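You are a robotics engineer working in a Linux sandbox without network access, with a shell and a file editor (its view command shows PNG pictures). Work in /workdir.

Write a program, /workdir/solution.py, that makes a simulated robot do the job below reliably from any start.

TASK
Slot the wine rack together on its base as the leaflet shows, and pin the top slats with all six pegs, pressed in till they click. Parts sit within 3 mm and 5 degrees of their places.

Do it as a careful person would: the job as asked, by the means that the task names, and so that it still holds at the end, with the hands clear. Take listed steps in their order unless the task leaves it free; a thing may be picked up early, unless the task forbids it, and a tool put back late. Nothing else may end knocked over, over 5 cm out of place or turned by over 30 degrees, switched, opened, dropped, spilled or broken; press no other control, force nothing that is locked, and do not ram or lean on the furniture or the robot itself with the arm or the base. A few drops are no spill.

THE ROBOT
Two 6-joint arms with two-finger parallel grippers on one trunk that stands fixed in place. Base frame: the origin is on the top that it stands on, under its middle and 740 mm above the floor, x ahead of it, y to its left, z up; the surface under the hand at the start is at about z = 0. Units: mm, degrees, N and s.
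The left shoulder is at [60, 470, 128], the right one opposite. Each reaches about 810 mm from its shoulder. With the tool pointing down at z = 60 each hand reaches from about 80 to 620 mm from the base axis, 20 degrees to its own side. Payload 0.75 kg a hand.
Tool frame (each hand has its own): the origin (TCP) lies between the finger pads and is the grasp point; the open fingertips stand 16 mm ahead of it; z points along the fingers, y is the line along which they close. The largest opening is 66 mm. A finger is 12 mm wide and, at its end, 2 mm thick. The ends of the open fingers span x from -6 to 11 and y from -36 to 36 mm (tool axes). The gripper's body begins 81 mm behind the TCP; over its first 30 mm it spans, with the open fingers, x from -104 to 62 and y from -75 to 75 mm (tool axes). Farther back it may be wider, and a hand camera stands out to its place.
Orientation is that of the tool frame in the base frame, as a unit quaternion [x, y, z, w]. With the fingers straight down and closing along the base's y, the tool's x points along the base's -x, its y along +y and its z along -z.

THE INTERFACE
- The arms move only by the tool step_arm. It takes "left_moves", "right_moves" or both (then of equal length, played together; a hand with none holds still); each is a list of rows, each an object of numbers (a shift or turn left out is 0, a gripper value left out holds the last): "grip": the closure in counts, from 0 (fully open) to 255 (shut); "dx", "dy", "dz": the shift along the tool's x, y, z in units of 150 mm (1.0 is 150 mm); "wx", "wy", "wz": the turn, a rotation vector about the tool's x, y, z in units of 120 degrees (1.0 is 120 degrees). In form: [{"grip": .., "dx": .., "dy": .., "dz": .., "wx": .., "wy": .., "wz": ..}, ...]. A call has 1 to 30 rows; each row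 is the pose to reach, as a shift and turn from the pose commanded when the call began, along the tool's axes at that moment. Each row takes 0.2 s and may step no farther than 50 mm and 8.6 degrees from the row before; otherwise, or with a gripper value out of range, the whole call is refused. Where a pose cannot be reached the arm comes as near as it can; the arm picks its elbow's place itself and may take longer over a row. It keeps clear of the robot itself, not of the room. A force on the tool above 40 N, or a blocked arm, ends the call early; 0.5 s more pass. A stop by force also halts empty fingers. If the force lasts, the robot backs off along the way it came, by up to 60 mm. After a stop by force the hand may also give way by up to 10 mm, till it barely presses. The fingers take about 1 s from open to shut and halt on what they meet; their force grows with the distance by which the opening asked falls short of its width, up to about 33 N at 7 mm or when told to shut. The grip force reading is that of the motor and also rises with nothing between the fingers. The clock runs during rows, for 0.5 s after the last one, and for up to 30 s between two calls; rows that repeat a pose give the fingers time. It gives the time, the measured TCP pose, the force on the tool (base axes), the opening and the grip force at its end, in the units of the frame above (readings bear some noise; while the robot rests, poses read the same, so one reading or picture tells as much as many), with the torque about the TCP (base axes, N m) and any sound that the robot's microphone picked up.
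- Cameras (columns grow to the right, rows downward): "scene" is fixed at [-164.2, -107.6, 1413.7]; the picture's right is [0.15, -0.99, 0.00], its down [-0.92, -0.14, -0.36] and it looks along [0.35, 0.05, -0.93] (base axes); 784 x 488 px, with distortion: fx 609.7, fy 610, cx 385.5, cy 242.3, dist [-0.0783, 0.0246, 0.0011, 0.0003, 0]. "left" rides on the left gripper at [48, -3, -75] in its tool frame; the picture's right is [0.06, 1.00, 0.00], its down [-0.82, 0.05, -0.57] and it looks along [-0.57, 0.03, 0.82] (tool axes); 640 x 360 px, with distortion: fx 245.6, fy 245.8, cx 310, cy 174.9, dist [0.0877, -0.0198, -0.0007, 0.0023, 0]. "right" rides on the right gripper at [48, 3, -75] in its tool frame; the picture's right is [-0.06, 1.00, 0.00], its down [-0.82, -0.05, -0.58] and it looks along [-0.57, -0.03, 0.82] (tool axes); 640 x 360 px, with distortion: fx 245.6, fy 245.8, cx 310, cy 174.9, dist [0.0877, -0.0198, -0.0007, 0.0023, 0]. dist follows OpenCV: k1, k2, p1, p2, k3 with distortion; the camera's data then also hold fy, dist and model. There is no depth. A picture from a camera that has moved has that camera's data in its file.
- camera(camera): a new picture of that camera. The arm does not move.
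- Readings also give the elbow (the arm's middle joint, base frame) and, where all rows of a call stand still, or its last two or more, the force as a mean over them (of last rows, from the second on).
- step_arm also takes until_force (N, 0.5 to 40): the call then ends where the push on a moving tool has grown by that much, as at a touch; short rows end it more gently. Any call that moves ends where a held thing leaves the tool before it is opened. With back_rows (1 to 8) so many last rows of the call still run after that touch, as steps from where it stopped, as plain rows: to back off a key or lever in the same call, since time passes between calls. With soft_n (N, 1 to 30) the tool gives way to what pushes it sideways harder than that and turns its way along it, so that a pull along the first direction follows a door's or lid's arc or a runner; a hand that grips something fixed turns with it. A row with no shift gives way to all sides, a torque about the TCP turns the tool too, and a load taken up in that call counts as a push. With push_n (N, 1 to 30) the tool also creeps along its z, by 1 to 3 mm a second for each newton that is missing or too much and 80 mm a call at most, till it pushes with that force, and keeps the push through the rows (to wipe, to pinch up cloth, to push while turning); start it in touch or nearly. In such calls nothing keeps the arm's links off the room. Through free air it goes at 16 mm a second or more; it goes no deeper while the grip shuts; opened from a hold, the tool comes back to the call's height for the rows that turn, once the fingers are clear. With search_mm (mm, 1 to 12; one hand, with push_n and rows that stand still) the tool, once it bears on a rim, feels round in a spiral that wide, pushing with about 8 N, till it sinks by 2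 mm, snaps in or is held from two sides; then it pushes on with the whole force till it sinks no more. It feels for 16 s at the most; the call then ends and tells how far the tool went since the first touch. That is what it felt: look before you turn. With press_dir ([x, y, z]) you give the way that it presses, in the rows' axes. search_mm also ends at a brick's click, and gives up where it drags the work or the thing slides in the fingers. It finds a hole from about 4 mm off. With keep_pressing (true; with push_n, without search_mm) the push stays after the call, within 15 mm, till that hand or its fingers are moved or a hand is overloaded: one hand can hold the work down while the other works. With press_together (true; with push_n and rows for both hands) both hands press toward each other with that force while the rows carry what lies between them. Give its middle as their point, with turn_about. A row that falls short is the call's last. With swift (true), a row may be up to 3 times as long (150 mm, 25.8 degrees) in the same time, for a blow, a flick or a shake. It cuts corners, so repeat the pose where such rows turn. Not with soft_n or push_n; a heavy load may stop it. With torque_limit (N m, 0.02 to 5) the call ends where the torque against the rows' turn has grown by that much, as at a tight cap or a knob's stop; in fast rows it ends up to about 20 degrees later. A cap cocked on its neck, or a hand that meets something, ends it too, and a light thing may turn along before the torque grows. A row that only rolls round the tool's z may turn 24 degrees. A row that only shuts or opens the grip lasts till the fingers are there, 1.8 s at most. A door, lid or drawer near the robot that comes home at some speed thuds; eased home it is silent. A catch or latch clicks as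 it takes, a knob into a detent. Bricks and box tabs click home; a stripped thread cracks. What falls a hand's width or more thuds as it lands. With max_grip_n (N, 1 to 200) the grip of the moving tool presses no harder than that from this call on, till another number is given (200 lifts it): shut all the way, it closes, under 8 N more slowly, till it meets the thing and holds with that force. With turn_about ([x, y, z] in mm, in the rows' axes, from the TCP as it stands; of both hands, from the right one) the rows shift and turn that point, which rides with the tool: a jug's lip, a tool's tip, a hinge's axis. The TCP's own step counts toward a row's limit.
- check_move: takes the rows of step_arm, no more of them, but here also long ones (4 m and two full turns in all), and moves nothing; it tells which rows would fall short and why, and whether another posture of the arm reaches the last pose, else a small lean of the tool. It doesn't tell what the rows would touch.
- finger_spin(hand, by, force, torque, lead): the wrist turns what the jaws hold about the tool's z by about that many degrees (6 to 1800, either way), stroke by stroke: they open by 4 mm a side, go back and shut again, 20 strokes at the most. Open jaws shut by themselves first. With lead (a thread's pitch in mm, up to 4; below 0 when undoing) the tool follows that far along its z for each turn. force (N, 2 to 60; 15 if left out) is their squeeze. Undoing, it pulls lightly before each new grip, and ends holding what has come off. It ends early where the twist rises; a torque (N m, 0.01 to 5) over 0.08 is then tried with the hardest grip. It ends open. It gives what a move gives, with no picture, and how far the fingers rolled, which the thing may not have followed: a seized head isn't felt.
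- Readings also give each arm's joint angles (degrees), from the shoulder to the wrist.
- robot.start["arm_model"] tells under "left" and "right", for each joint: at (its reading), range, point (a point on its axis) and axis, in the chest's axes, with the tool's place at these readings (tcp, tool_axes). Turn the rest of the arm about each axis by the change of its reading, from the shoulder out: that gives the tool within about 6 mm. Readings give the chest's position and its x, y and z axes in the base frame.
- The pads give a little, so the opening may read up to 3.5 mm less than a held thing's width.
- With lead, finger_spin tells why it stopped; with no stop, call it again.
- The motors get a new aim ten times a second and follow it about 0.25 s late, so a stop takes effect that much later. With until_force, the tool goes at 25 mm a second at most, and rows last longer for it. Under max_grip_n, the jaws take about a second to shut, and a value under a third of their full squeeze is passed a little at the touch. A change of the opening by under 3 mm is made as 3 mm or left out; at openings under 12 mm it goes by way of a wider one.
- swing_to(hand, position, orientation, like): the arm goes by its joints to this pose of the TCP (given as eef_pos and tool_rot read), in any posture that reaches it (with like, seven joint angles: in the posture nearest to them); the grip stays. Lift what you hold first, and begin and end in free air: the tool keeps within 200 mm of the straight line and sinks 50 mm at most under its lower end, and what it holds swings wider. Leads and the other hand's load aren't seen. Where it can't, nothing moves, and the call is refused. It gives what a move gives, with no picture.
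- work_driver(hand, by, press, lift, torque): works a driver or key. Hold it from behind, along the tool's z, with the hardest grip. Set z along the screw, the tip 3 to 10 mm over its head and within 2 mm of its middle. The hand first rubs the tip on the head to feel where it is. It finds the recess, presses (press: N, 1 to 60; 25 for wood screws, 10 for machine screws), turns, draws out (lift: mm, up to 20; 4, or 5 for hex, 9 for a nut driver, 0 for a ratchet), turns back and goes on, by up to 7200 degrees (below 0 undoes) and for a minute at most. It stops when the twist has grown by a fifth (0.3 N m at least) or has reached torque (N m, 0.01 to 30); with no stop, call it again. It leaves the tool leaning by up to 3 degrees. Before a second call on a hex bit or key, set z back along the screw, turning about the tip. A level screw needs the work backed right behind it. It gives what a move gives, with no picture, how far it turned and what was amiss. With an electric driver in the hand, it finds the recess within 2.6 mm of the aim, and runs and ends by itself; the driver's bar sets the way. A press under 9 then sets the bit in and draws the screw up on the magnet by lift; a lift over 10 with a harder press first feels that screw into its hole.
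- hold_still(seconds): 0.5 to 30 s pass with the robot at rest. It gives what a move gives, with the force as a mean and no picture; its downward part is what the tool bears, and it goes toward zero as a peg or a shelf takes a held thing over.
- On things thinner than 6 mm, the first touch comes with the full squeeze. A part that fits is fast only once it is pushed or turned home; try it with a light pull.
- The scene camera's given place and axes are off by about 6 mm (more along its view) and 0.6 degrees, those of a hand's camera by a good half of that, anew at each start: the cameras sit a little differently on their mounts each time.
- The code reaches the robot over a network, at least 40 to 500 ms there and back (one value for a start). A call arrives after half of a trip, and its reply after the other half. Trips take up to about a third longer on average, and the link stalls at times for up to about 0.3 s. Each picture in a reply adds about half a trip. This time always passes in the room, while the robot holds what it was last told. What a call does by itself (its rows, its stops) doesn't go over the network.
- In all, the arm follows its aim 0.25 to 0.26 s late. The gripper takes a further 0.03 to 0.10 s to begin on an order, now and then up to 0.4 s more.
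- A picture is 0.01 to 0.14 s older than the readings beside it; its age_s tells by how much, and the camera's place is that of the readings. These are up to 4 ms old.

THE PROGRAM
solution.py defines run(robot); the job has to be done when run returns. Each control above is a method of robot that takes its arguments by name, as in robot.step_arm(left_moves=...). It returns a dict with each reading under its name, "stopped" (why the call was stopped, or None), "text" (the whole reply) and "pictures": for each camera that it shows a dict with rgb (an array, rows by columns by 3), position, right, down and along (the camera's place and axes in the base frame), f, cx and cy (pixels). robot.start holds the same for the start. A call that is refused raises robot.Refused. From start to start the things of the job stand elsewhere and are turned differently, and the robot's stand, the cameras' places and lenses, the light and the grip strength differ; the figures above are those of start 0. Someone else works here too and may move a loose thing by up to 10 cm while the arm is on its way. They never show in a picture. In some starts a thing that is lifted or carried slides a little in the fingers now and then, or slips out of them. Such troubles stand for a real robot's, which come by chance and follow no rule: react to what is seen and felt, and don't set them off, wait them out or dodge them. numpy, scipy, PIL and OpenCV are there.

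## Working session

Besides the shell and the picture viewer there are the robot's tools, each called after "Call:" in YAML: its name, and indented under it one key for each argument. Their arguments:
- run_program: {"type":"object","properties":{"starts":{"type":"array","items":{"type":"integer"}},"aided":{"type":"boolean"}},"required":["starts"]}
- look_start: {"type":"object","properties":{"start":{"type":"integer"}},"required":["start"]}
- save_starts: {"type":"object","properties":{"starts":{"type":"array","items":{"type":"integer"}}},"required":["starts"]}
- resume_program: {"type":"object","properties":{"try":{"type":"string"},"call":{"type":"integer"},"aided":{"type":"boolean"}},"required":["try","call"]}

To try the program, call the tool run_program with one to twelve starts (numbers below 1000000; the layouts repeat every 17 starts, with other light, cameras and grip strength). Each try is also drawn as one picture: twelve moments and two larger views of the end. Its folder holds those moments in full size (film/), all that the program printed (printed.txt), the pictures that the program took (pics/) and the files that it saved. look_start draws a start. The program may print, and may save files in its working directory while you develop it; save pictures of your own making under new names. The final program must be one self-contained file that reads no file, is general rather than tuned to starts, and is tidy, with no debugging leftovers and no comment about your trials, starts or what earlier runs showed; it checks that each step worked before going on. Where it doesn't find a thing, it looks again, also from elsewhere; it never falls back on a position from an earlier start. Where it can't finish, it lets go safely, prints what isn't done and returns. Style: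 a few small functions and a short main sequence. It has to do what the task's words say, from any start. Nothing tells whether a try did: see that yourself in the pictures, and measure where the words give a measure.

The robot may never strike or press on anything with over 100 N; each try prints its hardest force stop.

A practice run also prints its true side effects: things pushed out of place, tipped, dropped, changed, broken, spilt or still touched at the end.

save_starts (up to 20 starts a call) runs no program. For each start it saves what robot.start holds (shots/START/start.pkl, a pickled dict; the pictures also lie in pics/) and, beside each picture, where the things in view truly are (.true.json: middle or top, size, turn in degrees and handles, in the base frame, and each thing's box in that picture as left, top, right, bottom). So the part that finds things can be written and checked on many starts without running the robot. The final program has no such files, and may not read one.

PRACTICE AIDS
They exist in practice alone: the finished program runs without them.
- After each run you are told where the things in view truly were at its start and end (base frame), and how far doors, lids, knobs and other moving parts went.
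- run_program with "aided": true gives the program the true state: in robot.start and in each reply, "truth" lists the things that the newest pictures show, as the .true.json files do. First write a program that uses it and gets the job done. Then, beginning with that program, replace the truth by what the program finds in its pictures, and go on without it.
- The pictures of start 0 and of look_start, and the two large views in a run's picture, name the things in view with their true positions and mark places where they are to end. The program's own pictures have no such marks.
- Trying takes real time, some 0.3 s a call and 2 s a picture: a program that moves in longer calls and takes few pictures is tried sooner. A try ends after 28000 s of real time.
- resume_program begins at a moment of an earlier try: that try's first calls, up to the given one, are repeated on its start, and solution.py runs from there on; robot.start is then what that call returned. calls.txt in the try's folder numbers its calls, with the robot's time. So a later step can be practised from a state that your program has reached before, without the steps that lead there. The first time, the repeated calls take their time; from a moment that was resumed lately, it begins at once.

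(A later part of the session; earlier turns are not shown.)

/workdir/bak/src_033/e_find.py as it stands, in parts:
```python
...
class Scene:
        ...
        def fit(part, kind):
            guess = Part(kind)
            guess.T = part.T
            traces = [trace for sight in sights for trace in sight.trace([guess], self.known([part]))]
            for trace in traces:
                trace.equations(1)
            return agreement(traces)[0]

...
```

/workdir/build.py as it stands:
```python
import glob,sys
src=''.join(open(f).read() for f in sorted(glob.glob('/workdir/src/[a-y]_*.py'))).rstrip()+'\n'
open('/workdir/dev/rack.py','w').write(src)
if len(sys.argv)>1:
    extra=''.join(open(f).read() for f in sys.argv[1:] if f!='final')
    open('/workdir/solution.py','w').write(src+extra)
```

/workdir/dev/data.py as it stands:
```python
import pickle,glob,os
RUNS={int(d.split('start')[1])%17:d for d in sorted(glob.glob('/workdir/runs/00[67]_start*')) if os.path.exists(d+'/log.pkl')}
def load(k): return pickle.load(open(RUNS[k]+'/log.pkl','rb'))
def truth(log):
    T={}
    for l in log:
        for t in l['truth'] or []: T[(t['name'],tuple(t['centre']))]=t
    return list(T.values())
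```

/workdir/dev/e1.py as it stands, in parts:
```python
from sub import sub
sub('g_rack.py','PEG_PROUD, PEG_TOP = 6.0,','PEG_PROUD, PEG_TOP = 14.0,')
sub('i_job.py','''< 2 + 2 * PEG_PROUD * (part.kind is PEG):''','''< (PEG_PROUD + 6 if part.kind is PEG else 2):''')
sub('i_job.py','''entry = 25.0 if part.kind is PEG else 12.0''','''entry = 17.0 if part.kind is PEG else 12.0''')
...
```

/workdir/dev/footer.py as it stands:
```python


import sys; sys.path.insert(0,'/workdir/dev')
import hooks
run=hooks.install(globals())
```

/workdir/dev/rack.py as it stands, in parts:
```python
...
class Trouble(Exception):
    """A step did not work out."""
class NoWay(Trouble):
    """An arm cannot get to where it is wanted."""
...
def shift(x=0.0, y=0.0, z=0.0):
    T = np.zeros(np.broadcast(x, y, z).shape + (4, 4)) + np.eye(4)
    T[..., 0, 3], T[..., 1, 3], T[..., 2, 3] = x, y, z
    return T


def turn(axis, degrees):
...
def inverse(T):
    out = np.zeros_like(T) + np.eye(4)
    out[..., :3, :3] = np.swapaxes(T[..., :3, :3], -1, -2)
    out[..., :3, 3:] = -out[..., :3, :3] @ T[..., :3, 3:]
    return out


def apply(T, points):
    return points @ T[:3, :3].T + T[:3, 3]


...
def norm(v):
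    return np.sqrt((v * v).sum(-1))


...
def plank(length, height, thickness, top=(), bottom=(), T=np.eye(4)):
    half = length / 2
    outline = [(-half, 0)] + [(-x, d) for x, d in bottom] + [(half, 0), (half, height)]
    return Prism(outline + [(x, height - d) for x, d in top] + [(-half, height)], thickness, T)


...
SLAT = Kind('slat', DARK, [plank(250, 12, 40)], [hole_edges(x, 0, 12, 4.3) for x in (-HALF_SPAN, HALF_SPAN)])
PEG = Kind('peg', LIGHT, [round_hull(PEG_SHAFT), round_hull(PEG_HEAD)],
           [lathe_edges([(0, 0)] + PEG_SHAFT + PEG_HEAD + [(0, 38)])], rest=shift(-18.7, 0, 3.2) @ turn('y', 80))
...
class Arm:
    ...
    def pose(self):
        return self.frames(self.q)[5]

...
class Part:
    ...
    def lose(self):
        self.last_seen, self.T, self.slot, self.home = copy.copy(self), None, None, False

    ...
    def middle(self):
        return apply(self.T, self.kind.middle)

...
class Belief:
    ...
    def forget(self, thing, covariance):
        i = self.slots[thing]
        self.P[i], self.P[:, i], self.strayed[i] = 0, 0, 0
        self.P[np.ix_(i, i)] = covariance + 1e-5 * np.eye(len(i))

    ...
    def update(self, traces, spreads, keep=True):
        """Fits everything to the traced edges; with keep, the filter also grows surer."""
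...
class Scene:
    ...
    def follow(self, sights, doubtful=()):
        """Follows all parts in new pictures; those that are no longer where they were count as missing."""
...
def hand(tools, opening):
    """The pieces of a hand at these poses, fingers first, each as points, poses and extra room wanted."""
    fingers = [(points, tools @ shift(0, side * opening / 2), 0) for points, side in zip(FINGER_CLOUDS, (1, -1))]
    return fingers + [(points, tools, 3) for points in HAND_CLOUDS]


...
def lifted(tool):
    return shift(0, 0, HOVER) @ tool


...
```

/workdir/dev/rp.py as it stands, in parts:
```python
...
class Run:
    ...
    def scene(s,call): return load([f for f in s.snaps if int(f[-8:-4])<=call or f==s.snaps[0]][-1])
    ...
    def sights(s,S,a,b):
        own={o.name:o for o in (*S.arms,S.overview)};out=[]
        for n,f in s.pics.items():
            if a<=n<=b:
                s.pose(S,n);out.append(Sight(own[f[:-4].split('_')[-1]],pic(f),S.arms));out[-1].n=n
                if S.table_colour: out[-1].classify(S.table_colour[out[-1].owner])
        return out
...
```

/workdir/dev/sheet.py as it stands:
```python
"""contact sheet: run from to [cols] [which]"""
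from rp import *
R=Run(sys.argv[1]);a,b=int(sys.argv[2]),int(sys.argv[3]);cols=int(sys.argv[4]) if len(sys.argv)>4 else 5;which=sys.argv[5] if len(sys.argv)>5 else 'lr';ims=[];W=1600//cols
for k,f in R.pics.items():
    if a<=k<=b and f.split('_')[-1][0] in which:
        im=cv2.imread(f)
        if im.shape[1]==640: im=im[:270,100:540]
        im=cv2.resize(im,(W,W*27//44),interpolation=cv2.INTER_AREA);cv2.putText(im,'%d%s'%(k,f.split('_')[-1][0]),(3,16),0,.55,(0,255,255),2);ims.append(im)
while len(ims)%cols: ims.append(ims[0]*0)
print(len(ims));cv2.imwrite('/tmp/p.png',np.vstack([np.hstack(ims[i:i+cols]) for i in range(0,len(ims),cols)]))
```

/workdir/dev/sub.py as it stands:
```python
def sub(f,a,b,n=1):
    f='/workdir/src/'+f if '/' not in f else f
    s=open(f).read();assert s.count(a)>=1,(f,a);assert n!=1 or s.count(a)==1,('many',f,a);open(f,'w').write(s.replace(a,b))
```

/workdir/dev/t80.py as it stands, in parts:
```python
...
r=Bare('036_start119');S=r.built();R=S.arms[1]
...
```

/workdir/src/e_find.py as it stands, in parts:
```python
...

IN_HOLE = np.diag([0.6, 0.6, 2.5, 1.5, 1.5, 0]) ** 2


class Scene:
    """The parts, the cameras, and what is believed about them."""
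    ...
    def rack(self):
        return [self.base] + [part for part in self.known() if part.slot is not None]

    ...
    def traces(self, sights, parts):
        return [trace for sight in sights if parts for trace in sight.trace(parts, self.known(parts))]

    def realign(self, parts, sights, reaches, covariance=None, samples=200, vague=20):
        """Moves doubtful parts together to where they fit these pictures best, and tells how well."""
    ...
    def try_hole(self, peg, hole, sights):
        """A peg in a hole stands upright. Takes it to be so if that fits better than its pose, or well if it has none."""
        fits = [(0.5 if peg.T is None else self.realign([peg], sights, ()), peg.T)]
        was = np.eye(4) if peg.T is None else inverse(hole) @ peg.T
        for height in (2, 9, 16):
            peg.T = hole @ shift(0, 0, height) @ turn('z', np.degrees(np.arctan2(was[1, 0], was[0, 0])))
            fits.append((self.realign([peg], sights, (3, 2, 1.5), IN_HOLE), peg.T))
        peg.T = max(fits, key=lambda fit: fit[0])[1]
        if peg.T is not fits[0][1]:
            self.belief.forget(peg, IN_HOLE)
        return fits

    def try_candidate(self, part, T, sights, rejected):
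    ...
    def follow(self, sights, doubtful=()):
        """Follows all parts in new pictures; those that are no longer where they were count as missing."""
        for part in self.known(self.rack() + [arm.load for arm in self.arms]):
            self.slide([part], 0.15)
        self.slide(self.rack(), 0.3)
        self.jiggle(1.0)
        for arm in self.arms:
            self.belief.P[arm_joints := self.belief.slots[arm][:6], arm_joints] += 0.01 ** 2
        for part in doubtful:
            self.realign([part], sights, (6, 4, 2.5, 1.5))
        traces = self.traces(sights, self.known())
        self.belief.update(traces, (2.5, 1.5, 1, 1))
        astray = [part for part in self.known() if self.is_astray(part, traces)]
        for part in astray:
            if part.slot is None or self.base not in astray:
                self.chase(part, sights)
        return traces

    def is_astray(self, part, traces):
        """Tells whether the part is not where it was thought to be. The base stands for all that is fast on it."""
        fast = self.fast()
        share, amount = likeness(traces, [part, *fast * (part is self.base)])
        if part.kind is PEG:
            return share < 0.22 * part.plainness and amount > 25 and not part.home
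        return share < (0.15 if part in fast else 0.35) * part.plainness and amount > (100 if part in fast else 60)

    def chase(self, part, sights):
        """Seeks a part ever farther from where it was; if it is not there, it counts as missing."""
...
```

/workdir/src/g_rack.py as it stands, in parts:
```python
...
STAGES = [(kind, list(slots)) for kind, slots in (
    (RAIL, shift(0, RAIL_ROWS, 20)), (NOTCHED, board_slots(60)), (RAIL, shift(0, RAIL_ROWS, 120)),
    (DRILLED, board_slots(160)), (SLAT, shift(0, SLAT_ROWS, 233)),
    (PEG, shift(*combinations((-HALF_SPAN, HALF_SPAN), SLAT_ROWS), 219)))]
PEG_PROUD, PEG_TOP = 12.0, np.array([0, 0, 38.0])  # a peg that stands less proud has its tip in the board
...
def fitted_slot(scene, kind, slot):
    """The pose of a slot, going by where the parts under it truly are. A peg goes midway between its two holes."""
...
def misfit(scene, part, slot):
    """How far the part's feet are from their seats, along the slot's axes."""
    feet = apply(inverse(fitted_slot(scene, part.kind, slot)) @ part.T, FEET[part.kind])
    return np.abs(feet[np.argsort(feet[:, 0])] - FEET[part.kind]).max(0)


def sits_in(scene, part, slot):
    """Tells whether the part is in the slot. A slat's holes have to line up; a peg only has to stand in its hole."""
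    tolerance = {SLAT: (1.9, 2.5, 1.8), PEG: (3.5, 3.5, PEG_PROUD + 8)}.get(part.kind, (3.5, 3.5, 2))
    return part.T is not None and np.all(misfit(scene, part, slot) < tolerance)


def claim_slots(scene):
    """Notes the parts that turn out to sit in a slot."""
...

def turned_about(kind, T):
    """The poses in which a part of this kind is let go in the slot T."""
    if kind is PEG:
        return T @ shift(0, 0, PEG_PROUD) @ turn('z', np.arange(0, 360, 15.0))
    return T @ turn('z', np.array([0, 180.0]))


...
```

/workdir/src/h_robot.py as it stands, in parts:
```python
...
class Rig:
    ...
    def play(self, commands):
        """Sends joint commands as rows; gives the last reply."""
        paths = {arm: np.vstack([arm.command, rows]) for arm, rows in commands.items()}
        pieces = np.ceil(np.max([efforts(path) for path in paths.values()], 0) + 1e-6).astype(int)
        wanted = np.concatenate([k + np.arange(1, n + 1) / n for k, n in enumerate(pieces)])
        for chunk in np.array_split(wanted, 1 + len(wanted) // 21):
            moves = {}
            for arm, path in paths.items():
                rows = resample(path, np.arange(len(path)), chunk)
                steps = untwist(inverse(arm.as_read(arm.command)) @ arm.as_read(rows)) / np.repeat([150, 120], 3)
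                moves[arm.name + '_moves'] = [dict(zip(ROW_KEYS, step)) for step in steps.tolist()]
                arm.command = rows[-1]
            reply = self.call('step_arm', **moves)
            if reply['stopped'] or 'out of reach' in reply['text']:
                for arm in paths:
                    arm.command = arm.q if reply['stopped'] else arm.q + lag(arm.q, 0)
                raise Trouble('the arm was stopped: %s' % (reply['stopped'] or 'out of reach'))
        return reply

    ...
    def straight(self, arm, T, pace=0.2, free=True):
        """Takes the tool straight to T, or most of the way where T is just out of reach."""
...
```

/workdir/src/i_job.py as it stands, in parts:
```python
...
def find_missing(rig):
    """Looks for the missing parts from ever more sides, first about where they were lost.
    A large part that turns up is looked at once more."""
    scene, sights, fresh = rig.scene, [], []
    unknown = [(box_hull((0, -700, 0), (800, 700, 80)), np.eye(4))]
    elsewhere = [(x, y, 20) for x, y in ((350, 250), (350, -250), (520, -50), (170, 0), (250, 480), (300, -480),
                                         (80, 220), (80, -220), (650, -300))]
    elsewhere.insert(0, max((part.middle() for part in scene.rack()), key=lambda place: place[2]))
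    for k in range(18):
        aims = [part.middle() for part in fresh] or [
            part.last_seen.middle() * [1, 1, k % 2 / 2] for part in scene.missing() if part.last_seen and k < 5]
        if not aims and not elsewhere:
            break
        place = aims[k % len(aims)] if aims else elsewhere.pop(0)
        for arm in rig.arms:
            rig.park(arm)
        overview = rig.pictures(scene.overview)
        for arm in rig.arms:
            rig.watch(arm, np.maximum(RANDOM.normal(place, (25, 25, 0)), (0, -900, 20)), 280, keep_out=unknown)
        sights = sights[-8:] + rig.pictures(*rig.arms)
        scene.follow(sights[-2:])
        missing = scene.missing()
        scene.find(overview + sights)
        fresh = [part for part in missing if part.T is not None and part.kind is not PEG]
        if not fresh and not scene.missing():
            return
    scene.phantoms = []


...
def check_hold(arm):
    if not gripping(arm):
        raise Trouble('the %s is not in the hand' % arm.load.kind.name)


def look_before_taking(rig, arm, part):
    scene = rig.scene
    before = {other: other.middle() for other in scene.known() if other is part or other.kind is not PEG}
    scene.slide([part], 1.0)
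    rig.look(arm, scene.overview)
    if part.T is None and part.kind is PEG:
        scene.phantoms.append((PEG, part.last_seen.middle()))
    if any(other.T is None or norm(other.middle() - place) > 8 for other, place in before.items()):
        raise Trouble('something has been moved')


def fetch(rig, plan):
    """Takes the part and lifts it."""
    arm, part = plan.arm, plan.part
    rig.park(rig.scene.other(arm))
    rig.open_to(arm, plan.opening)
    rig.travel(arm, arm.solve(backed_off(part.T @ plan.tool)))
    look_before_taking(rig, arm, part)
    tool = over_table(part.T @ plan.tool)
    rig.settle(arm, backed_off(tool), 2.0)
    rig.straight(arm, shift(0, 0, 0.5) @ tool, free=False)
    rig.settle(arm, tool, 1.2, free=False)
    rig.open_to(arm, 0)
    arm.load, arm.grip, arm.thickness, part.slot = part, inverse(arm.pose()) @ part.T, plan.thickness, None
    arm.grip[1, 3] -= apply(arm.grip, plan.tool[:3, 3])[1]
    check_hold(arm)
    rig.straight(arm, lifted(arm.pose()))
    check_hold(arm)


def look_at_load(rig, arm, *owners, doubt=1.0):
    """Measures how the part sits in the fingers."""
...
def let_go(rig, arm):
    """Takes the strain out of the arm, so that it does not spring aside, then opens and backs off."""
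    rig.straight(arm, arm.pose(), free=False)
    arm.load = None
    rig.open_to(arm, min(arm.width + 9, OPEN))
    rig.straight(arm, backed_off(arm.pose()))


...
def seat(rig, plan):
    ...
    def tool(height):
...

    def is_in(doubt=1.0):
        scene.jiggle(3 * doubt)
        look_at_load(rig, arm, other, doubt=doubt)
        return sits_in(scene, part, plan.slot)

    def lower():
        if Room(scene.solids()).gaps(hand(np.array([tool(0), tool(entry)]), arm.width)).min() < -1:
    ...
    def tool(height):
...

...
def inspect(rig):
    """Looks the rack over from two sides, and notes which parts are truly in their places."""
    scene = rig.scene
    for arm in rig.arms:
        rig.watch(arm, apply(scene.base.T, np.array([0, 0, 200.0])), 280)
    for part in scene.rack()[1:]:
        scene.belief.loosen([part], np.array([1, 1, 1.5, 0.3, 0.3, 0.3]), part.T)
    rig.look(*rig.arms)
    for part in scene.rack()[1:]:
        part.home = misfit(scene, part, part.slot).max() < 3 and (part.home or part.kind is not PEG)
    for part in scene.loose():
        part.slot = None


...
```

```bash
cd /workdir && cat src/d_vision.py; cat dev/t81.py
```

```text
# ---------------------------------------------------------------- seeing

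def lookup(image, pixels):
    flat = pixels.reshape(-1, pixels.shape[-2], 2).astype(np.float32)
    found = cv2.remap(image, flat, None, cv2.INTER_LINEAR, borderMode=cv2.BORDER_REPLICATE)
    return found.reshape(pixels.shape[:-1] + image.shape[2:])


def ramp(value, low, high):
    return np.clip((value - low) / (high - low), 0, 1)


def hidden(eye, points, solids, margin=0.0):
    """Tells which points lie behind any of the posed solids."""
    out, along = np.zeros(len(points), bool), 0.02 + 0.96 * np.linspace(0, 1, 12) ** 1.5
    for solid, T in solids:
        into = inverse(T @ solid.T)
        p = apply(into, points)
        ray = apply(into, eye) - p + 1e-9
        a, b = (solid.low - margin - p) / ray, (solid.high + margin - p) / ray
        near, far = np.minimum(a, b), np.maximum(a, b)
        enter = np.maximum(np.maximum(near[:, 0], near[:, 1]), np.maximum(near[:, 2], 0))
        leave = np.minimum(np.minimum(far[:, 0], far[:, 1]), np.minimum(far[:, 2], 1))
        i = np.flatnonzero((leave > enter) & ~out)
        if len(i):
            t = enter[i, None] + (leave - enter)[i, None] * along
            out[i] = solid.distance(p[i, None] + t[..., None] * ray[i, None]).min(1) < margin - 0.1
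    return out


class Part:
    DOUBT = np.zeros(6)

    def __init__(self, kind):
        self.kind, self.T, self.slot, self.home = kind, None, None, False
        self.last_seen, self.plainness, self.failed_holds = None, 1.0, []

    def lose(self):
        self.last_seen, self.T, self.slot, self.home = copy.copy(self), None, None, False

    def fallen(self):
        return self.T[2, 2] < (-0.7 if self.kind is PEG else 0.7)

    def solids(self):
        return [(solid, self.T) for solid in self.kind.solids]

    def middle(self):
        return apply(self.T, self.kind.middle)

    def nudge(self, step):
        self.T = self.T @ twist(step)


class Sight:
    """A picture with its camera model."""
    DOUBT = np.array([0.3, 0.3, 0.3, 0.06, 0.06, 0.06])

    def __init__(self, owner, picture, arms):
        self.owner, self.q = owner, owner.posture_at(picture)
        self.postures = [(arm, arm.q, arm.width) for arm in arms]
        self.focal = np.array([picture['f'], picture['fy']], np.float32)
        self.centre = np.array([picture['cx'], picture['cy']], np.float32)
        self.distortion = [float(k) for k in picture['dist'][:4]]
        self.image = cv2.GaussianBlur(picture['rgb'].astype(np.float32), (0, 0), 0.6)
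        self.size, self.wobble = np.array(self.image.shape[1::-1]), np.eye(4)
        self.refresh()

    def nudge(self, step):
        self.wobble = self.wobble @ twist(step)
        self.refresh()

    def refresh(self):
        T, self.leverage = self.owner.camera(self.q)
        self.T = T @ self.wobble

    def pixels(self, local):
        depth = np.maximum(local[..., 2], 1)
        x, y = local[..., 0] / depth, local[..., 1] / depth
        k1, k2, p1, p2 = self.distortion
        r = np.minimum(x * x + y * y, 2.6)
        a, xy = 1 + r * (k1 + k2 * r), 2 * x * y
        return np.stack([x * a + p1 * xy + p2 * (r + 2 * x * x),
                         y * a + p2 * xy + p1 * (r + 2 * y * y)], -1) * self.focal + self.centre

    def project(self, points):
        return self.pixels(apply(inverse(self.T).astype(points.dtype), points))

    def shows(self, pixels, border=3):
        u, v = pixels[..., 0], pixels[..., 1]
        return (u > border) & (v > border) & (u < self.size[0] - 1 - border) & (v < self.size[1] - 1 - border)

    def table_colours(self):
        x, y = combinations(np.arange(150, 550, 10.0), np.arange(-550, 551, 10.0))
        pixels = self.project(np.c_[x, y, 0 * x])
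        colours = lookup(self.image, pixels)[self.shows(pixels)]
        return colours[(colours[:, 1] > 70) & (colours[:, 1] < 220)]

    def classify(self, table):
        """Maps how much each pixel looks like light wood, dark wood and bare table."""
        smooth = cv2.GaussianBlur(self.image, (0, 0), 0.7)
        red, green, blue = cv2.split(cv2.log((smooth + 10) / (table + 10).astype(np.float32)))
        redness, yellowness = red - green, green - blue
        glare, sheen, gloom = ramp(smooth[..., 0], 225, 245), ramp(green, -0.5, 0), 1 - ramp(green, -0.7, -0.3)
        light = ramp(yellowness - 0.5 * np.maximum(redness, 0) + 0.05 * glare - 0.06 * gloom, 0.07, 0.15)
        dark = ramp(redness + 0.045 * sheen, 0.05, 0.11) * ramp(redness - yellowness, 0.02, 0.08 - 0.02 * sheen)
        dark *= 1 - light
        rest, burnt = 1 - light - dark, 0.5 * ramp(smooth[..., 1], 245, 253)  # burnt out, it may be wood or table
        self.classes = cv2.merge([light + rest * burnt, dark, rest * (1 - burnt) * ramp(green, -0.9, -0.65)])

    def trace(self, parts, others=()):
        """For each part, the edge samples that this camera can see."""
        self.refresh()
        facing = [self.facing_edges(part) for part in parts]
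        points = np.vstack([apply(p.T, E[:, :3] + 0.4 * unit(E[:, 6:9] + E[:, 9:12])) for p, E in zip(parts, facing)])
        eye = self.T[:3, 3]
        clear = ~hidden(eye, points, self.robot_solids(), 1.5)
        clear[clear] = ~hidden(eye, points[clear], [s for part in [*parts, *others] for s in part.solids()])
        groups = np.split(clear, np.cumsum([len(E) for E in facing])[:-1])
        return [Trace(self, part, E[keep]) for part, E, keep in zip(parts, facing, groups) if keep.sum() > 3]

    def robot_solids(self):
        solids = [solid for arm, q, opening in self.postures for solid in arm.solids(q, opening)]
        return [(hull, T) for hull, T in solids if hull.distance(apply(inverse(T), self.T[:3, 3])) > 4]

    def silhouette(self, points):
        """A mask of the pixels that a convex thing covers."""
        local, mask = apply(inverse(self.T), points), np.zeros(self.image.shape[:2], np.uint8)
        if (local[:, 2] > 10).any():
            outline = cv2.convexHull(np.round(self.pixels(local[local[:, 2] > 10])).astype(np.int32))
            cv2.polylines(cv2.fillConvexPoly(mask, outline, 1), [outline], True, 1, 4)
        return mask > 0

    def facing_edges(self, part):
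        E, A = part.kind.edges, inverse(self.T) @ part.T
        view = unit(inverse(A)[:3, 3] - E[:, :3])
        one, other = (view * E[:, 6:9]).sum(1), (view * E[:, 9:12]).sum(1)
        outline = (one > 0) != (other > 0)
        crease = ((E[:, 6:9] * E[:, 9:12]).sum(1) < 0.8) & (np.minimum(one, other) > 0.1)
        local = apply(A, E[:, :3])
        return np.c_[E, outline][(outline | crease) & (local[:, 2] > 20) & self.shows(self.pixels(local))]


class Trace:
    """The visible edges of one part in one picture."""

    def __init__(self, sight, part, edges):
        self.sight, self.part, self.edges = sight, part, edges
        self.outline, self.across, self.matched = edges[:, 13], np.abs(edges[:, 3]) < 0.7, 0 * edges[:, 0]
        self.place()

    def place(self):
        E, pixels = self.edges, self.sight.pixels
        self.A = inverse(self.sight.T) @ self.part.T
        self.local, R = apply(self.A, E[:, :3]), self.A[:3, :3].T
        self.at = pixels(self.local)
        along = pixels(self.local + 0.5 * E[:, 3:6] @ R) - self.at
        outward = pixels(self.local + 0.2 * (E[:, 6:9] + E[:, 9:12]) @ R) - self.at
        normal = unit(along)[:, ::-1] * [1, -1]
        self.normal = normal * np.where((outward * normal).sum(1) < 0, -1, 1)[:, None]
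        self.weight = np.minimum(norm(along) * E[:, 12] / 2, 1.5)

    def evidence(self, moves, reach):
        """How well the edges would lie on the picture after each of these moves in the camera's axes."""
        pick = slice(None, None, 1 + len(self.edges) * len(moves) // 40000)
        moves = moves.astype(np.float32)
        at = self.sight.pixels(self.local[pick].astype(np.float32) @ np.swapaxes(moves[:, :3, :3], 1, 2)
                               + moves[:, None, :3, 3])
        step = (reach * self.normal[pick]).astype(np.float32)
        anything, colour = np.ones(3, 'f'), np.eye(3, dtype='f')[self.part.kind.colour]
        change = np.abs(lookup(self.sight.image, at - step) - lookup(self.sight.image, at + step)) @ anything
        inner, outer = (lookup(self.sight.classes, at + k * step) for k in (-1, 1))
        edge = outer @ anything * change / (change + 60) + outer @ (anything - colour) * self.outline[pick]
        score = inner @ colour * edge - 0.3 * inner @ (anything - colour)
        return (score * self.sight.shows(at, 0)) @ self.weight[pick] * pick.step

    def match(self, spread):
        """Distances to the nearest fitting edges in the picture, and how clear those are."""
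        reach = int(np.ceil(2.5 * spread)) + 3
        steps = np.arange(-reach, reach + 1)
        normal = self.normal[:, None]
        line, beside = self.at[:, None] + steps[:, None] * normal, 1.2 * normal[..., ::-1] * [-1, 1]
        colours = sum(lookup(self.sight.image, line + k * beside) for k in (-1, 0, 1)) / 3
        slope = norm(colours[:, 2:] - colours[:, :-2])
        contrast = (slope / ((colours[:, 2:] + colours[:, :-2]).sum(2) / 4 + 40))[:, 1:-1] ** 2
        inside = lookup(self.sight.classes, line[:, 2:-2] - 2 * normal)[..., self.part.kind.colour]
        peak = (slope[:, 1:-1] >= slope[:, :-2]) & (slope[:, 1:-1] > slope[:, 2:])
        clarity = contrast / (contrast + 0.01) * (0.15 + 0.85 * inside) * peak
        best = (clarity * np.exp(-0.5 * (steps[2:-2] / (spread + 0.5)) ** 2)).argmax(1)
        row = np.arange(len(best))
        a, m, c = slope[row, best], slope[row, best + 1], slope[row, best + 2]
        fine = np.clip(0.5 * (a - c) / np.minimum(a - 2 * m + c, -1e-6), -0.5, 0.5)
        return steps[2:-2][best] + fine, clarity[row, best]

    def equations(self, spread):
        """Normal equations for a small twist of the part in its own axes."""
        self.place()
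        error, clarity = self.match(spread)
        weight = self.weight * clarity / (1 + (error / (0.6 * spread)) ** 2)
        self.matched = self.weight * (np.abs(error) < 1) * ramp(clarity, 0.05, 0.3)
        moved = self.sight.pixels(self.local + 0.1 * self.A[:3, :3].T[:, None])
        slope = 10 * ((moved - self.at) * self.normal).sum(2).T
        J = np.c_[slope, np.radians(np.cross(self.edges[:, :3], slope))]
        return J.T * weight @ J, J.T @ (weight * error)


def best_step(score, covariance, reaches, samples):
    """Searches the likely steps for the one that scores best, at ever finer scales."""
    best = centre = np.zeros(len(covariance))
    for reach in reaches:
        steps = RANDOM.multivariate_normal(centre, covariance, samples, method='eigh', check_valid='ignore')
        steps[:2] = best, centre
        elite = steps[np.argsort(-score(steps, reach))[:samples // 16]]
        best, centre = elite[0], elite[:len(elite) // 2].mean(0)
        covariance = 0.8 * (elite - centre).T @ (elite - centre) / len(elite) + 0.1 * covariance
    return best


class Belief:
    """A Kalman filter over the cameras' true geometry and the poses of all parts."""

    def __init__(self, things):
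        ends = np.cumsum([len(thing.DOUBT) for thing in things])
        self.slots = {thing: np.arange(end - len(thing.DOUBT), end) for thing, end in zip(things, ends)}
        self.P, self.strayed = np.zeros((ends[-1], ends[-1])), np.zeros(ends[-1])
        for thing in things:
            self.forget(thing, np.diag(thing.DOUBT ** 2))

    def covariance(self, thing):
        return self.P[np.ix_(self.slots[thing], self.slots[thing])]

    def forget(self, thing, covariance):
        i = self.slots[thing]
        self.P[i], self.P[:, i], self.strayed[i] = 0, 0, 0
        self.P[np.ix_(i, i)] = covariance + 1e-5 * np.eye(len(i))

    def push(self, thing, step):
        thing.nudge(step)
        self.strayed = self.strayed.copy()
        self.strayed[self.slots[thing]] += step

    def loosen(self, parts, doubt, frame):
        """Allows for the parts having moved together by about doubt, in the axes of frame."""
        G = np.zeros((len(self.P), 6))
        for part in parts:
            G[self.slots[part]] = carry_over(inverse(frame) @ part.T) * doubt
        self.P = self.P + G @ G.T

    def update(self, traces, spreads, keep=True):
        """Fits everything to the traced edges; with keep, the filter also grows surer."""
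        sights = list(dict.fromkeys(trace.sight for trace in traces))
        known = len(self.P)
        slots = {**self.slots, **{s: known + 6 * k + np.arange(6) for k, s in enumerate(sights)}}
        prior = np.diag(np.r_[np.zeros(known), np.tile(Sight.DOUBT ** -2, len(sights))])
        prior[:known, :known] = np.linalg.inv(self.P)
        total = np.r_[self.strayed, np.ravel([untwist(s.wobble) for s in sights])]
        for spread in spreads:
            H, b = prior.copy(), -prior @ total
            for trace in traces:
                h, g = trace.equations(spread)
                back = -carry_over(trace.A)
                J = np.c_[np.eye(6), back, back @ trace.sight.leverage] / spread
                i = np.r_[slots[trace.part], slots[trace.sight], slots[trace.sight.owner]]
                H[np.ix_(i, i)] += J.T @ h @ J
                b[i] += J.T @ g / spread
            step = np.linalg.solve(H, b)
            total += step
            for thing, i in slots.items():
                if getattr(thing, 'T', True) is not None:
                    thing.nudge(step[i])
        self.strayed = total[:known] * (not keep)
        if keep:
            P = np.linalg.inv(H)[:known, :known]
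            self.P = (P + P.T) / 2


def agreement(traces, parts=None):
    """The share of the traced edges, or of these parts', that was found in the pictures, and their amount."""
    traces = [trace for trace in traces if parts is None or trace.part in parts]
    amount = sum(trace.weight.sum() for trace in traces)
    return sum(trace.matched.sum() for trace in traces) / (amount + 1e-9), amount


def likeness(traces, parts=None):
    """Like agreement, but the edges across a part, which alone show a shift along it, have to fit as well."""
    share, amount = agreement(traces, parts)
    found, sought = 5 + sum(np.array([trace.matched, trace.weight]) @ trace.across
                            for trace in traces if parts is None or trace.part in parts) + np.zeros(2)
    return min(share, 1.25 * found / sought), amount


"""in-hole fits for empty and filled holes, all looks of the peg stage"""
from rp import *
import re
def one(run):
    r=Run(run);L=open(r.dir+'/log.txt').read().split('\n');res=[]
    marks=[(int(m[1]),l) for l in L if (m:=re.match(r'\[(\d+) .*(CARRY \w+ p|PRESS)',l))]
    for (a,l),(b,_) in zip(marks,marks[1:]):
        S=r.scene(a)
        if sum(p.kind is SLAT and p.home for p in S.parts)<3: continue
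        calls=sorted(n for n in r.pics if a<n<=b);groups=[]
        for n in calls:
            if groups and groups[-1][-1]==n-1: groups[-1].append(n)
            else: groups.append([n])
        target=None
        if 'CARRY' in l:
            goal=np.array(re.findall(r'-> \[([^\]]*)\]',l)[0].split(),float)
        filled=[any(p.slot is s for p in S.parts) for s in STAGES[5][1]]
        for p in S.parts:
            if p.kind is PEG: p.T=p.slot=None;p.home=False
        peg=S.parts[-1]
        for gi,g in enumerate(groups[:2]):
            ss=r.sights(S,g[0],g[-1])
            for arm in S.arms: arm.load=None
            try: S.follow(ss)
            except Trouble: break
            for s,f in zip(STAGES[5][1],filled):
                hole=fitted_slot(S,PEG,s)
                if 'CARRY' in l and gi>1: continue
                peg.T=None;fits=S.try_hole(peg,hole,ss);best=max(fits[1:],key=lambda f:f[0]);peg.T=best[1]
                tr=S.traces(ss,[peg]);[t.equations(1) for t in tr];sh,am=agreement(tr)
                res.append((f,best[0],sh,am,run[-3:],g[0],len(res)));peg.T=None
    return res
if __name__=='__main__':
    from multiprocessing import Pool
    with Pool(2,maxtasksperchild=1) as P: R=[x for r in P.imap(one,sys.argv[1:]) for x in r]
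    for f in (False,True):
        v=np.array([x[1] for x in R if x[0]==f]);print(f,len(v),np.histogram(v,np.arange(-.5,1.21,.1))[0])
    for x in sorted([x for x in R if not x[0]],key=lambda x:-x[1])[:12]: print('%.2f %.2f %d %s %d'%x[1:6])
```

```bash
cd /workdir && grep -n "class Trouble" -A8 src/*.py && ./e <<'E'
from sub import sub
sub('e_find.py','''IN_HOLE = np.diag([0.6, 0.6, 2.5, 1.5, 1.5, 0]) ** 2


''','')
sub('e_find.py','''        """A peg in a hole stands upright. Takes it to be so if that fits better than its pose, or well if it has none."""
        fits = [(0.5 if peg.T is None else self.realign([peg], sights, ()), peg.T)]
        was = np.eye(4) if peg.T is None else inverse(hole) @ peg.T
        for height in (2, 9, 16):
            peg.T = hole @ shift(0, 0, height) @ turn('z', np.degrees(np.arctan2(was[1, 0], was[0, 0])))
            fits.append((self.realign([peg], sights, (3, 2, 1.5), IN_HOLE), peg.T))
        peg.T = max(fits, key=lambda fit: fit[0])[1]
        if peg.T is not fits[0][1]:
            self.belief.forget(peg, IN_HOLE)
        return fits
''','''        """Stands the peg in the hole if it fits well there, and better than where it is; tells whether it does."""
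        was, play = peg.T, np.diag([0.6, 0.6, 2.5, 1.5, 1.5, 0]) ** 2
        fits = [(0.45 if was is None else max(self.realign([peg], sights, ()), 0.25), was)]
        for height in (2, 9, 16):
            peg.T = hole @ shift(0, 0, height)
            fits.append((self.realign([peg], sights, (3, 2, 1.5), play), peg.T))
        peg.T = max(fits, key=lambda fit: fit[0])[1]
        if peg.T is not was:
            self.belief.forget(peg, play)
            self.belief.update(self.traces(sights, [peg]), (1,))
        return peg.T is not was
''')
sub('e_find.py','''                self.chase(part, sights)
        return traces
''','''                self.chase(part, sights)
        check_holes(self, sights)
        return traces
''')
sub('e_find.py','''        if part.kind is PEG:
            return share < 0.22 * part.plainness and amount > 25 and not part.home
''','''        if part in fast and part.kind in (PEG, SLAT):
            return False
        if part.kind is PEG:
            return share < 0.22 * part.plainness and amount > 25
''')
sub('g_rack.py','''def turned_about(kind, T):''','''def check_holes(scene, sights):
    """Looks whether a peg that is lost, or seems to lean beside a hole, in truth stands in that hole."""
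    pegs, rows = scene.parts[-6:], [part.slot[1, 3] for part in scene.rack() if part.kind is SLAT]
    for slot in [slot for slot in STAGES[-1][1] if slot[1, 3] in rows]:
        hole = fitted_slot(scene, PEG, slot)

        def away(peg):
            return norm((peg.last_seen if peg.T is None else peg).middle() - apply(hole, PEG_TOP - [0, 0, 10]))

        near = [peg for peg in pegs if peg.T is not None and away(peg) < 28]
        lost = [peg for peg in pegs if peg.T is None and peg.last_seen]
        if not any(peg.home or sits_in(scene, peg, slot) or arm.load is peg for peg in near for arm in scene.arms):
            for peg in sorted(near or lost, key=away)[:1]:
                if scene.try_hole(peg, hole, sights):
                    peg.slot = slot


def turned_about(kind, T):''')
sub('i_job.py','''part.last_seen.middle() * [1, 1, k % 2 / 2] for''','''part.last_seen.middle() * [1, 1, k % 3 / 2] for''')
sub('i_job.py','''        raise Trouble('something has been moved')
''','''        raise Trouble('something has been moved')
    claim_slots(scene)
    if part.slot is not None:
        raise Trouble('the %s is in a place already' % part.kind.name)
''')
sub('i_job.py','''    arm.load, arm.grip, arm.thickness, part.slot = part, inverse(arm.pose()) @ part.T, plan.thickness, None
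    arm.grip[1, 3] -= apply(arm.grip, plan.tool[:3, 3])[1]
    check_hold(arm)
    rig.straight(arm, lifted(arm.pose()))
    check_hold(arm)
''','''    arm.load, arm.grip, arm.thickness = part, inverse(arm.pose()) @ part.T, plan.thickness
    arm.grip[1, 3] -= apply(arm.grip, plan.tool[:3, 3])[1]
    check_hold(arm)
    try:
        rig.straight(arm, lifted(arm.pose()))
    except Stopped:
        part.lose()
        let_go(rig, arm)
        raise
    check_hold(arm)
''')
sub('i_job.py','''        look_at_load(rig, arm, other, doubt=doubt)
        return sits_in''','''        look_at_load(rig, arm, other, doubt=doubt)
        if any(racked.slot is plan.slot for racked in scene.rack()):
            raise Trouble('the place is taken')
        return sits_in''')
sub('i_job.py','''    for part in scene.rack()[1:]:
        part.home = misfit(scene, part, part.slot).max() < 3 and (part.home or part.kind is not PEG)
''','''    for plank in [part for part in scene.rack()[1:] if part.kind is not PEG]:
        plank.home = misfit(scene, plank, plank.slot).max() < 3
''')
sub('h_robot.py','''                raise Trouble('the arm was stopped: %s' % (reply['stopped'] or 'out of reach'))
''','''                raise Stopped(reply['stopped']) if reply['stopped'] else NoWay('a pose was out of reach')
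''')
E
grep -n "suppress(NoWay)\|except NoWay" -A3 src/*.py; grep -n "stopped" runs/036_*/printed.txt | head
```

```text
src/a_math.py:18:class Trouble(Exception):
src/a_math.py-19-    """A step did not work out."""
src/a_math.py-20-
src/a_math.py-21-
src/a_math.py-22-class NoWay(Trouble):
src/a_math.py-23-    """An arm cannot get to where it is wanted."""
src/a_math.py-24-
src/a_math.py-25-
src/a_math.py-26-# ---------------------------------------------------------------- poses
src/g_rack.py:254:        with contextlib.suppress(NoWay):
src/g_rack.py-255-            arm, way = plan_touch(scene, paths[k], part)
src/g_rack.py-256-            return arm, shift(*paths[k, 0]) @ way, shift(*paths[k, 2]) @ way, goals[k]
src/g_rack.py-257-    raise NoWay('the %s cannot be pushed free' % kind.name)
--
src/h_robot.py:88:            with contextlib.suppress(NoWay):
src/h_robot.py-89-                return self.glide({arm: route(arm, posture, room, Room([(OVER_RACK, scene.base.T)]))[1:]})
src/h_robot.py-90-        return self.glide({arm: route(arm, posture, room)[1:]})
src/h_robot.py-91-
--
src/h_robot.py:182:            except NoWay:
src/h_robot.py-183-                continue
src/h_robot.py-184-
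src/h_robot.py-185-    def view_of(self, part, arm, q):
--
src/i_job.py:296:    with contextlib.suppress(NoWay):
src/i_job.py-297-        if Room(TABLE + rig.scene.solids()).gaps(bodies(arm, arm.q[None], arm.width, arm.load))[0] < 8:
src/i_job.py-298-            rig.straight(arm, (lifted if arm.load else backed_off)(arm.pose()))
src/i_job.py:299:    with contextlib.suppress(NoWay):
src/i_job.py-300-        if arm.pose()[2, 3] < 120:
src/i_job.py-301-            rig.travel(arm, arm.solve(shift(0, 0, 130 - arm.pose()[2, 3]) @ arm.pose()))
src/i_job.py-302-    rig.swing(arm, arm.command)
runs/036_start116/printed.txt:2:Trying again, as the arm was stopped: stopped in row 6 (left hand): the held thing left the tool; the commanded pose is now the measured one
runs/036_start119/printed.txt:4:Trying again, as the arm was stopped: stopped in row 3 (right hand): the force on the tool passed its limit at 40 N (the readings are from after the stop); the commanded pose is now the measured one
runs/036_start119/printed.txt:9:Trying again, as the arm was stopped: stopped in row 8 (left hand): the force on the tool passed its limit at 49 N (the readings are from after the stop); the commanded pose is now the measured one
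runs/036_start119/printed.txt:10:Trying again, as the arm was stopped: stopped in row 6 (left hand): the force on the tool passed its limit at 55 N (the readings are from after the stop); the commanded pose is now the measured one
runs/036_start119/printed.txt:11:Trying again, as the arm was stopped: stopped in row 7 (left hand): the force on the tool passed its limit at 46 N (the readings are from after the stop); the commanded pose is now the measured one
runs/036_start119/printed.txt:12:Trying again, as the arm was stopped: stopped in row 6 (left hand): the force on the tool passed its limit at 47 N (the readings are from after the stop); the commanded pose is now the measured one
runs/036_start119/printed.txt:13:Trying again, as the arm was stopped: stopped in row 7 (left hand): the force on the tool passed its limit at 43 N (the readings are from after the stop); the commanded pose is now the measured one
runs/036_start121/printed.txt:1:Trying again, as the arm was stopped: stopped in row 7 (left hand): the held thing left the tool; the commanded pose is now the measured one
runs/036_start122/printed.txt:1:Trying again, as the arm was stopped: stopped in row 8 (left hand): the held thing left the tool; the commanded pose is now the measured one
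```

```bash
cd /workdir && ./e <<'E'
from sub import sub
sub('a_math.py','''    """An arm cannot get to where it is wanted."""
''','''    """An arm cannot get to where it is wanted."""


class Stopped(Trouble):
    """A move was cut short by a force, or by a load that left the hand."""
''')
sub('h_robot.py','''else NoWay('a pose was out of reach')''','''else Trouble('a pose was out of reach')''')
E
awk 'length>120' src/*.py; cd dev; sed -i '/^ims=\[\];T0/,$d' t80.py; cat >> t80.py <<'E'
print(p.slot is slot, sits_in(S,p,slot))
E
time python3 t80.py; python3 - <<'E'
import glob
fs=sorted(glob.glob('/workdir/runs/036_start119/pics/*.png'))
print([f.split('/')[-1][:-4] for f in fs if 486<=int(f.split('/')[-1].split('_')[0])<560])
print([f.split('/')[-1][:-4] for f in fs if 1040<=int(f.split('/')[-1].split('_')[0])<1100])
E
```

```text
[ 306.6 -102.9  295.6] [ 304.3 -100.8  218.8]
470 [array([ 0.7, 58.3]), array([ 0.9, 48.1])] [array([  0.8, 376.1]), array([  0.8, 652.8])] (array([ 0. ,  0.8, 43.9]), array([ 0., -0.,  1.]))
473 [array([ 0.6, 58.1]), array([ 0.8, 43.6])] [array([  0.8, 376.2]), array([  0.8, 642.6])] (array([ 0.6,  0.6, 35.3]), array([-0.,  0.,  1.]))
477 [array([ 0.5, 43.5]), array([ 0.5, 31. ])] [array([  0.7, 335.6]), array([  0.7, 588.4])] (array([ 0. ,  0.4, 15. ]), array([-0. ,  0.1,  1. ]))
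480 [array([ 0.6, 37.2]), array([ 0.4, 25.9])] [array([  0.7, 293.1]), array([  0.7, 577.7])] (array([3.3, 0.4, 6.9]), array([-0. ,  0.4,  0.9]))
485 [array([ 0.6, 45.2]), array([ 0.3, 49.5])] [array([  0.8, 445.6]), array([  0.7, 629. ])] (array([0.1, 0.7, 9.1]), array([-0., -0.,  1.]))
True True
['488_right', '489_left', '494_right', '495_left', '501_right', '502_scene', '510_right', '511_left', '513_right', '514_left', '517_right', '518_left', '520_right', '521_left', '525_right', '526_left', '534_scene', '535_left', '536_right', '539_right', '540_scene', '548_right', '549_left', '552_right', '553_left', '556_right', '557_left', '559_right']
['1046_left', '1061_scene', '1062_left', '1063_right', '1067_left', '1075_left', '1079_right', '1080_scene', '1091_right', '1095_right', '1096_scene']
real	0m1.422s
user	0m1.356s
sys	0m0.064s
```

```bash
cd /workdir/dev && cat >> t80.py <<'E'
T=p.T
for g in ((488,489),(494,495),(501,502),(510,511),(534,536),(539,540)):
    r.widths={};p.T=T;p.lose();ss=r.sights(S,*g)
    try: S.follow(ss)
    except Trouble as t: print(t)
    print(g,p.T is not None and (p.slot is slot,misfit(S,p,slot)))
E
python3 t80.py | tail -6; python3 sheet.py 036_start119 488 511 3 >/dev/null; echo
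```

```text
(488, 489) False
(494, 495) False
(501, 502) False
(510, 511) (True, array([0.4, 0.7, 8.6]))
(534, 536) False
(539, 540) False
```

View /tmp/p.png

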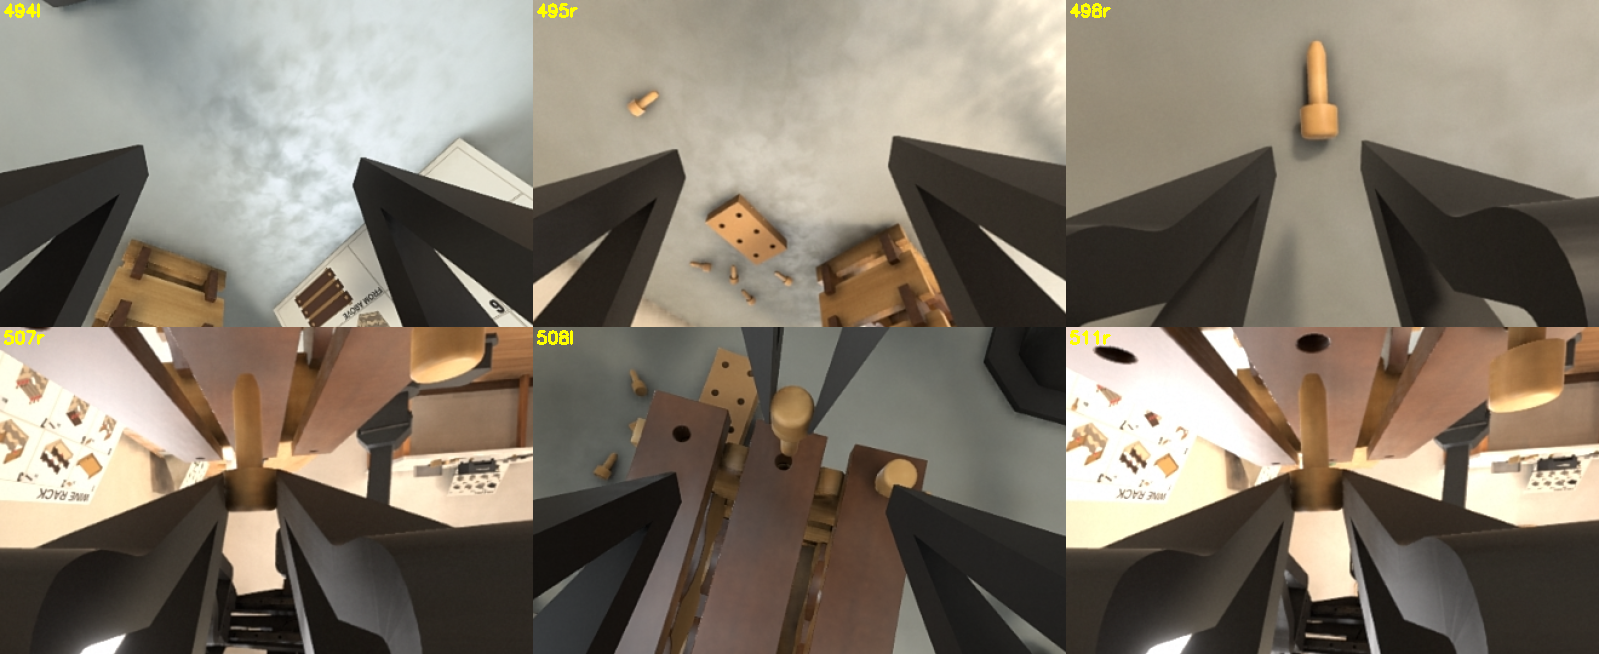

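```bash
cd /workdir && echo '{"overlays":false,"misses":4}' > dev/cfg.json && grep -n "misses" -B2 -A5 dev/hooks.py | head -40; python3 build.py dev/footer.py && cp -r src bak/src_037; cd dev && time python3 fh.py 2>&1 | tail -5
```

```text
104-        if len(rig.scene.known())<len(rig.scene.parts):
105-            snapshot(rig);log('MISSING',[name(p) for p in rig.scene.parts if p.T is None]);st['miss']=st.get('miss',0)+1
106:            if st['miss']>=cfg.get('misses',3): raise KeyboardInterrupt
107-    wrap(G,'find_missing',None,after_attempt)
108-    wrap(G,'inspect',None,lambda r,m,rig:log('INSPECT',' '.join('%s%s'%(name(p),G['misfit'](rig.scene,p,p.slot)) for p in rig.scene.rack()[1:])))
109-    wrap(G,'recover',lambda rig:log('RECOVER'))
110-    wrap(Rig,'wiggle',None,lambda r,m,rig,arm,T:log('  wiggle err',arm.pose()[:3,3]-T[:3,3]))
111-    def before_bring(rig,arm,tool):
    for r in P.imap(one,keys(sys.argv[1:])): print(r,flush=True)
             ~~~~~~^^^^^^^^^^^^^^^^^^^^^^^^
    raise value
ValueError: need at least one array to concatenate
real	2m55.931s
user	5m46.969s
sys	0m2.070s
```

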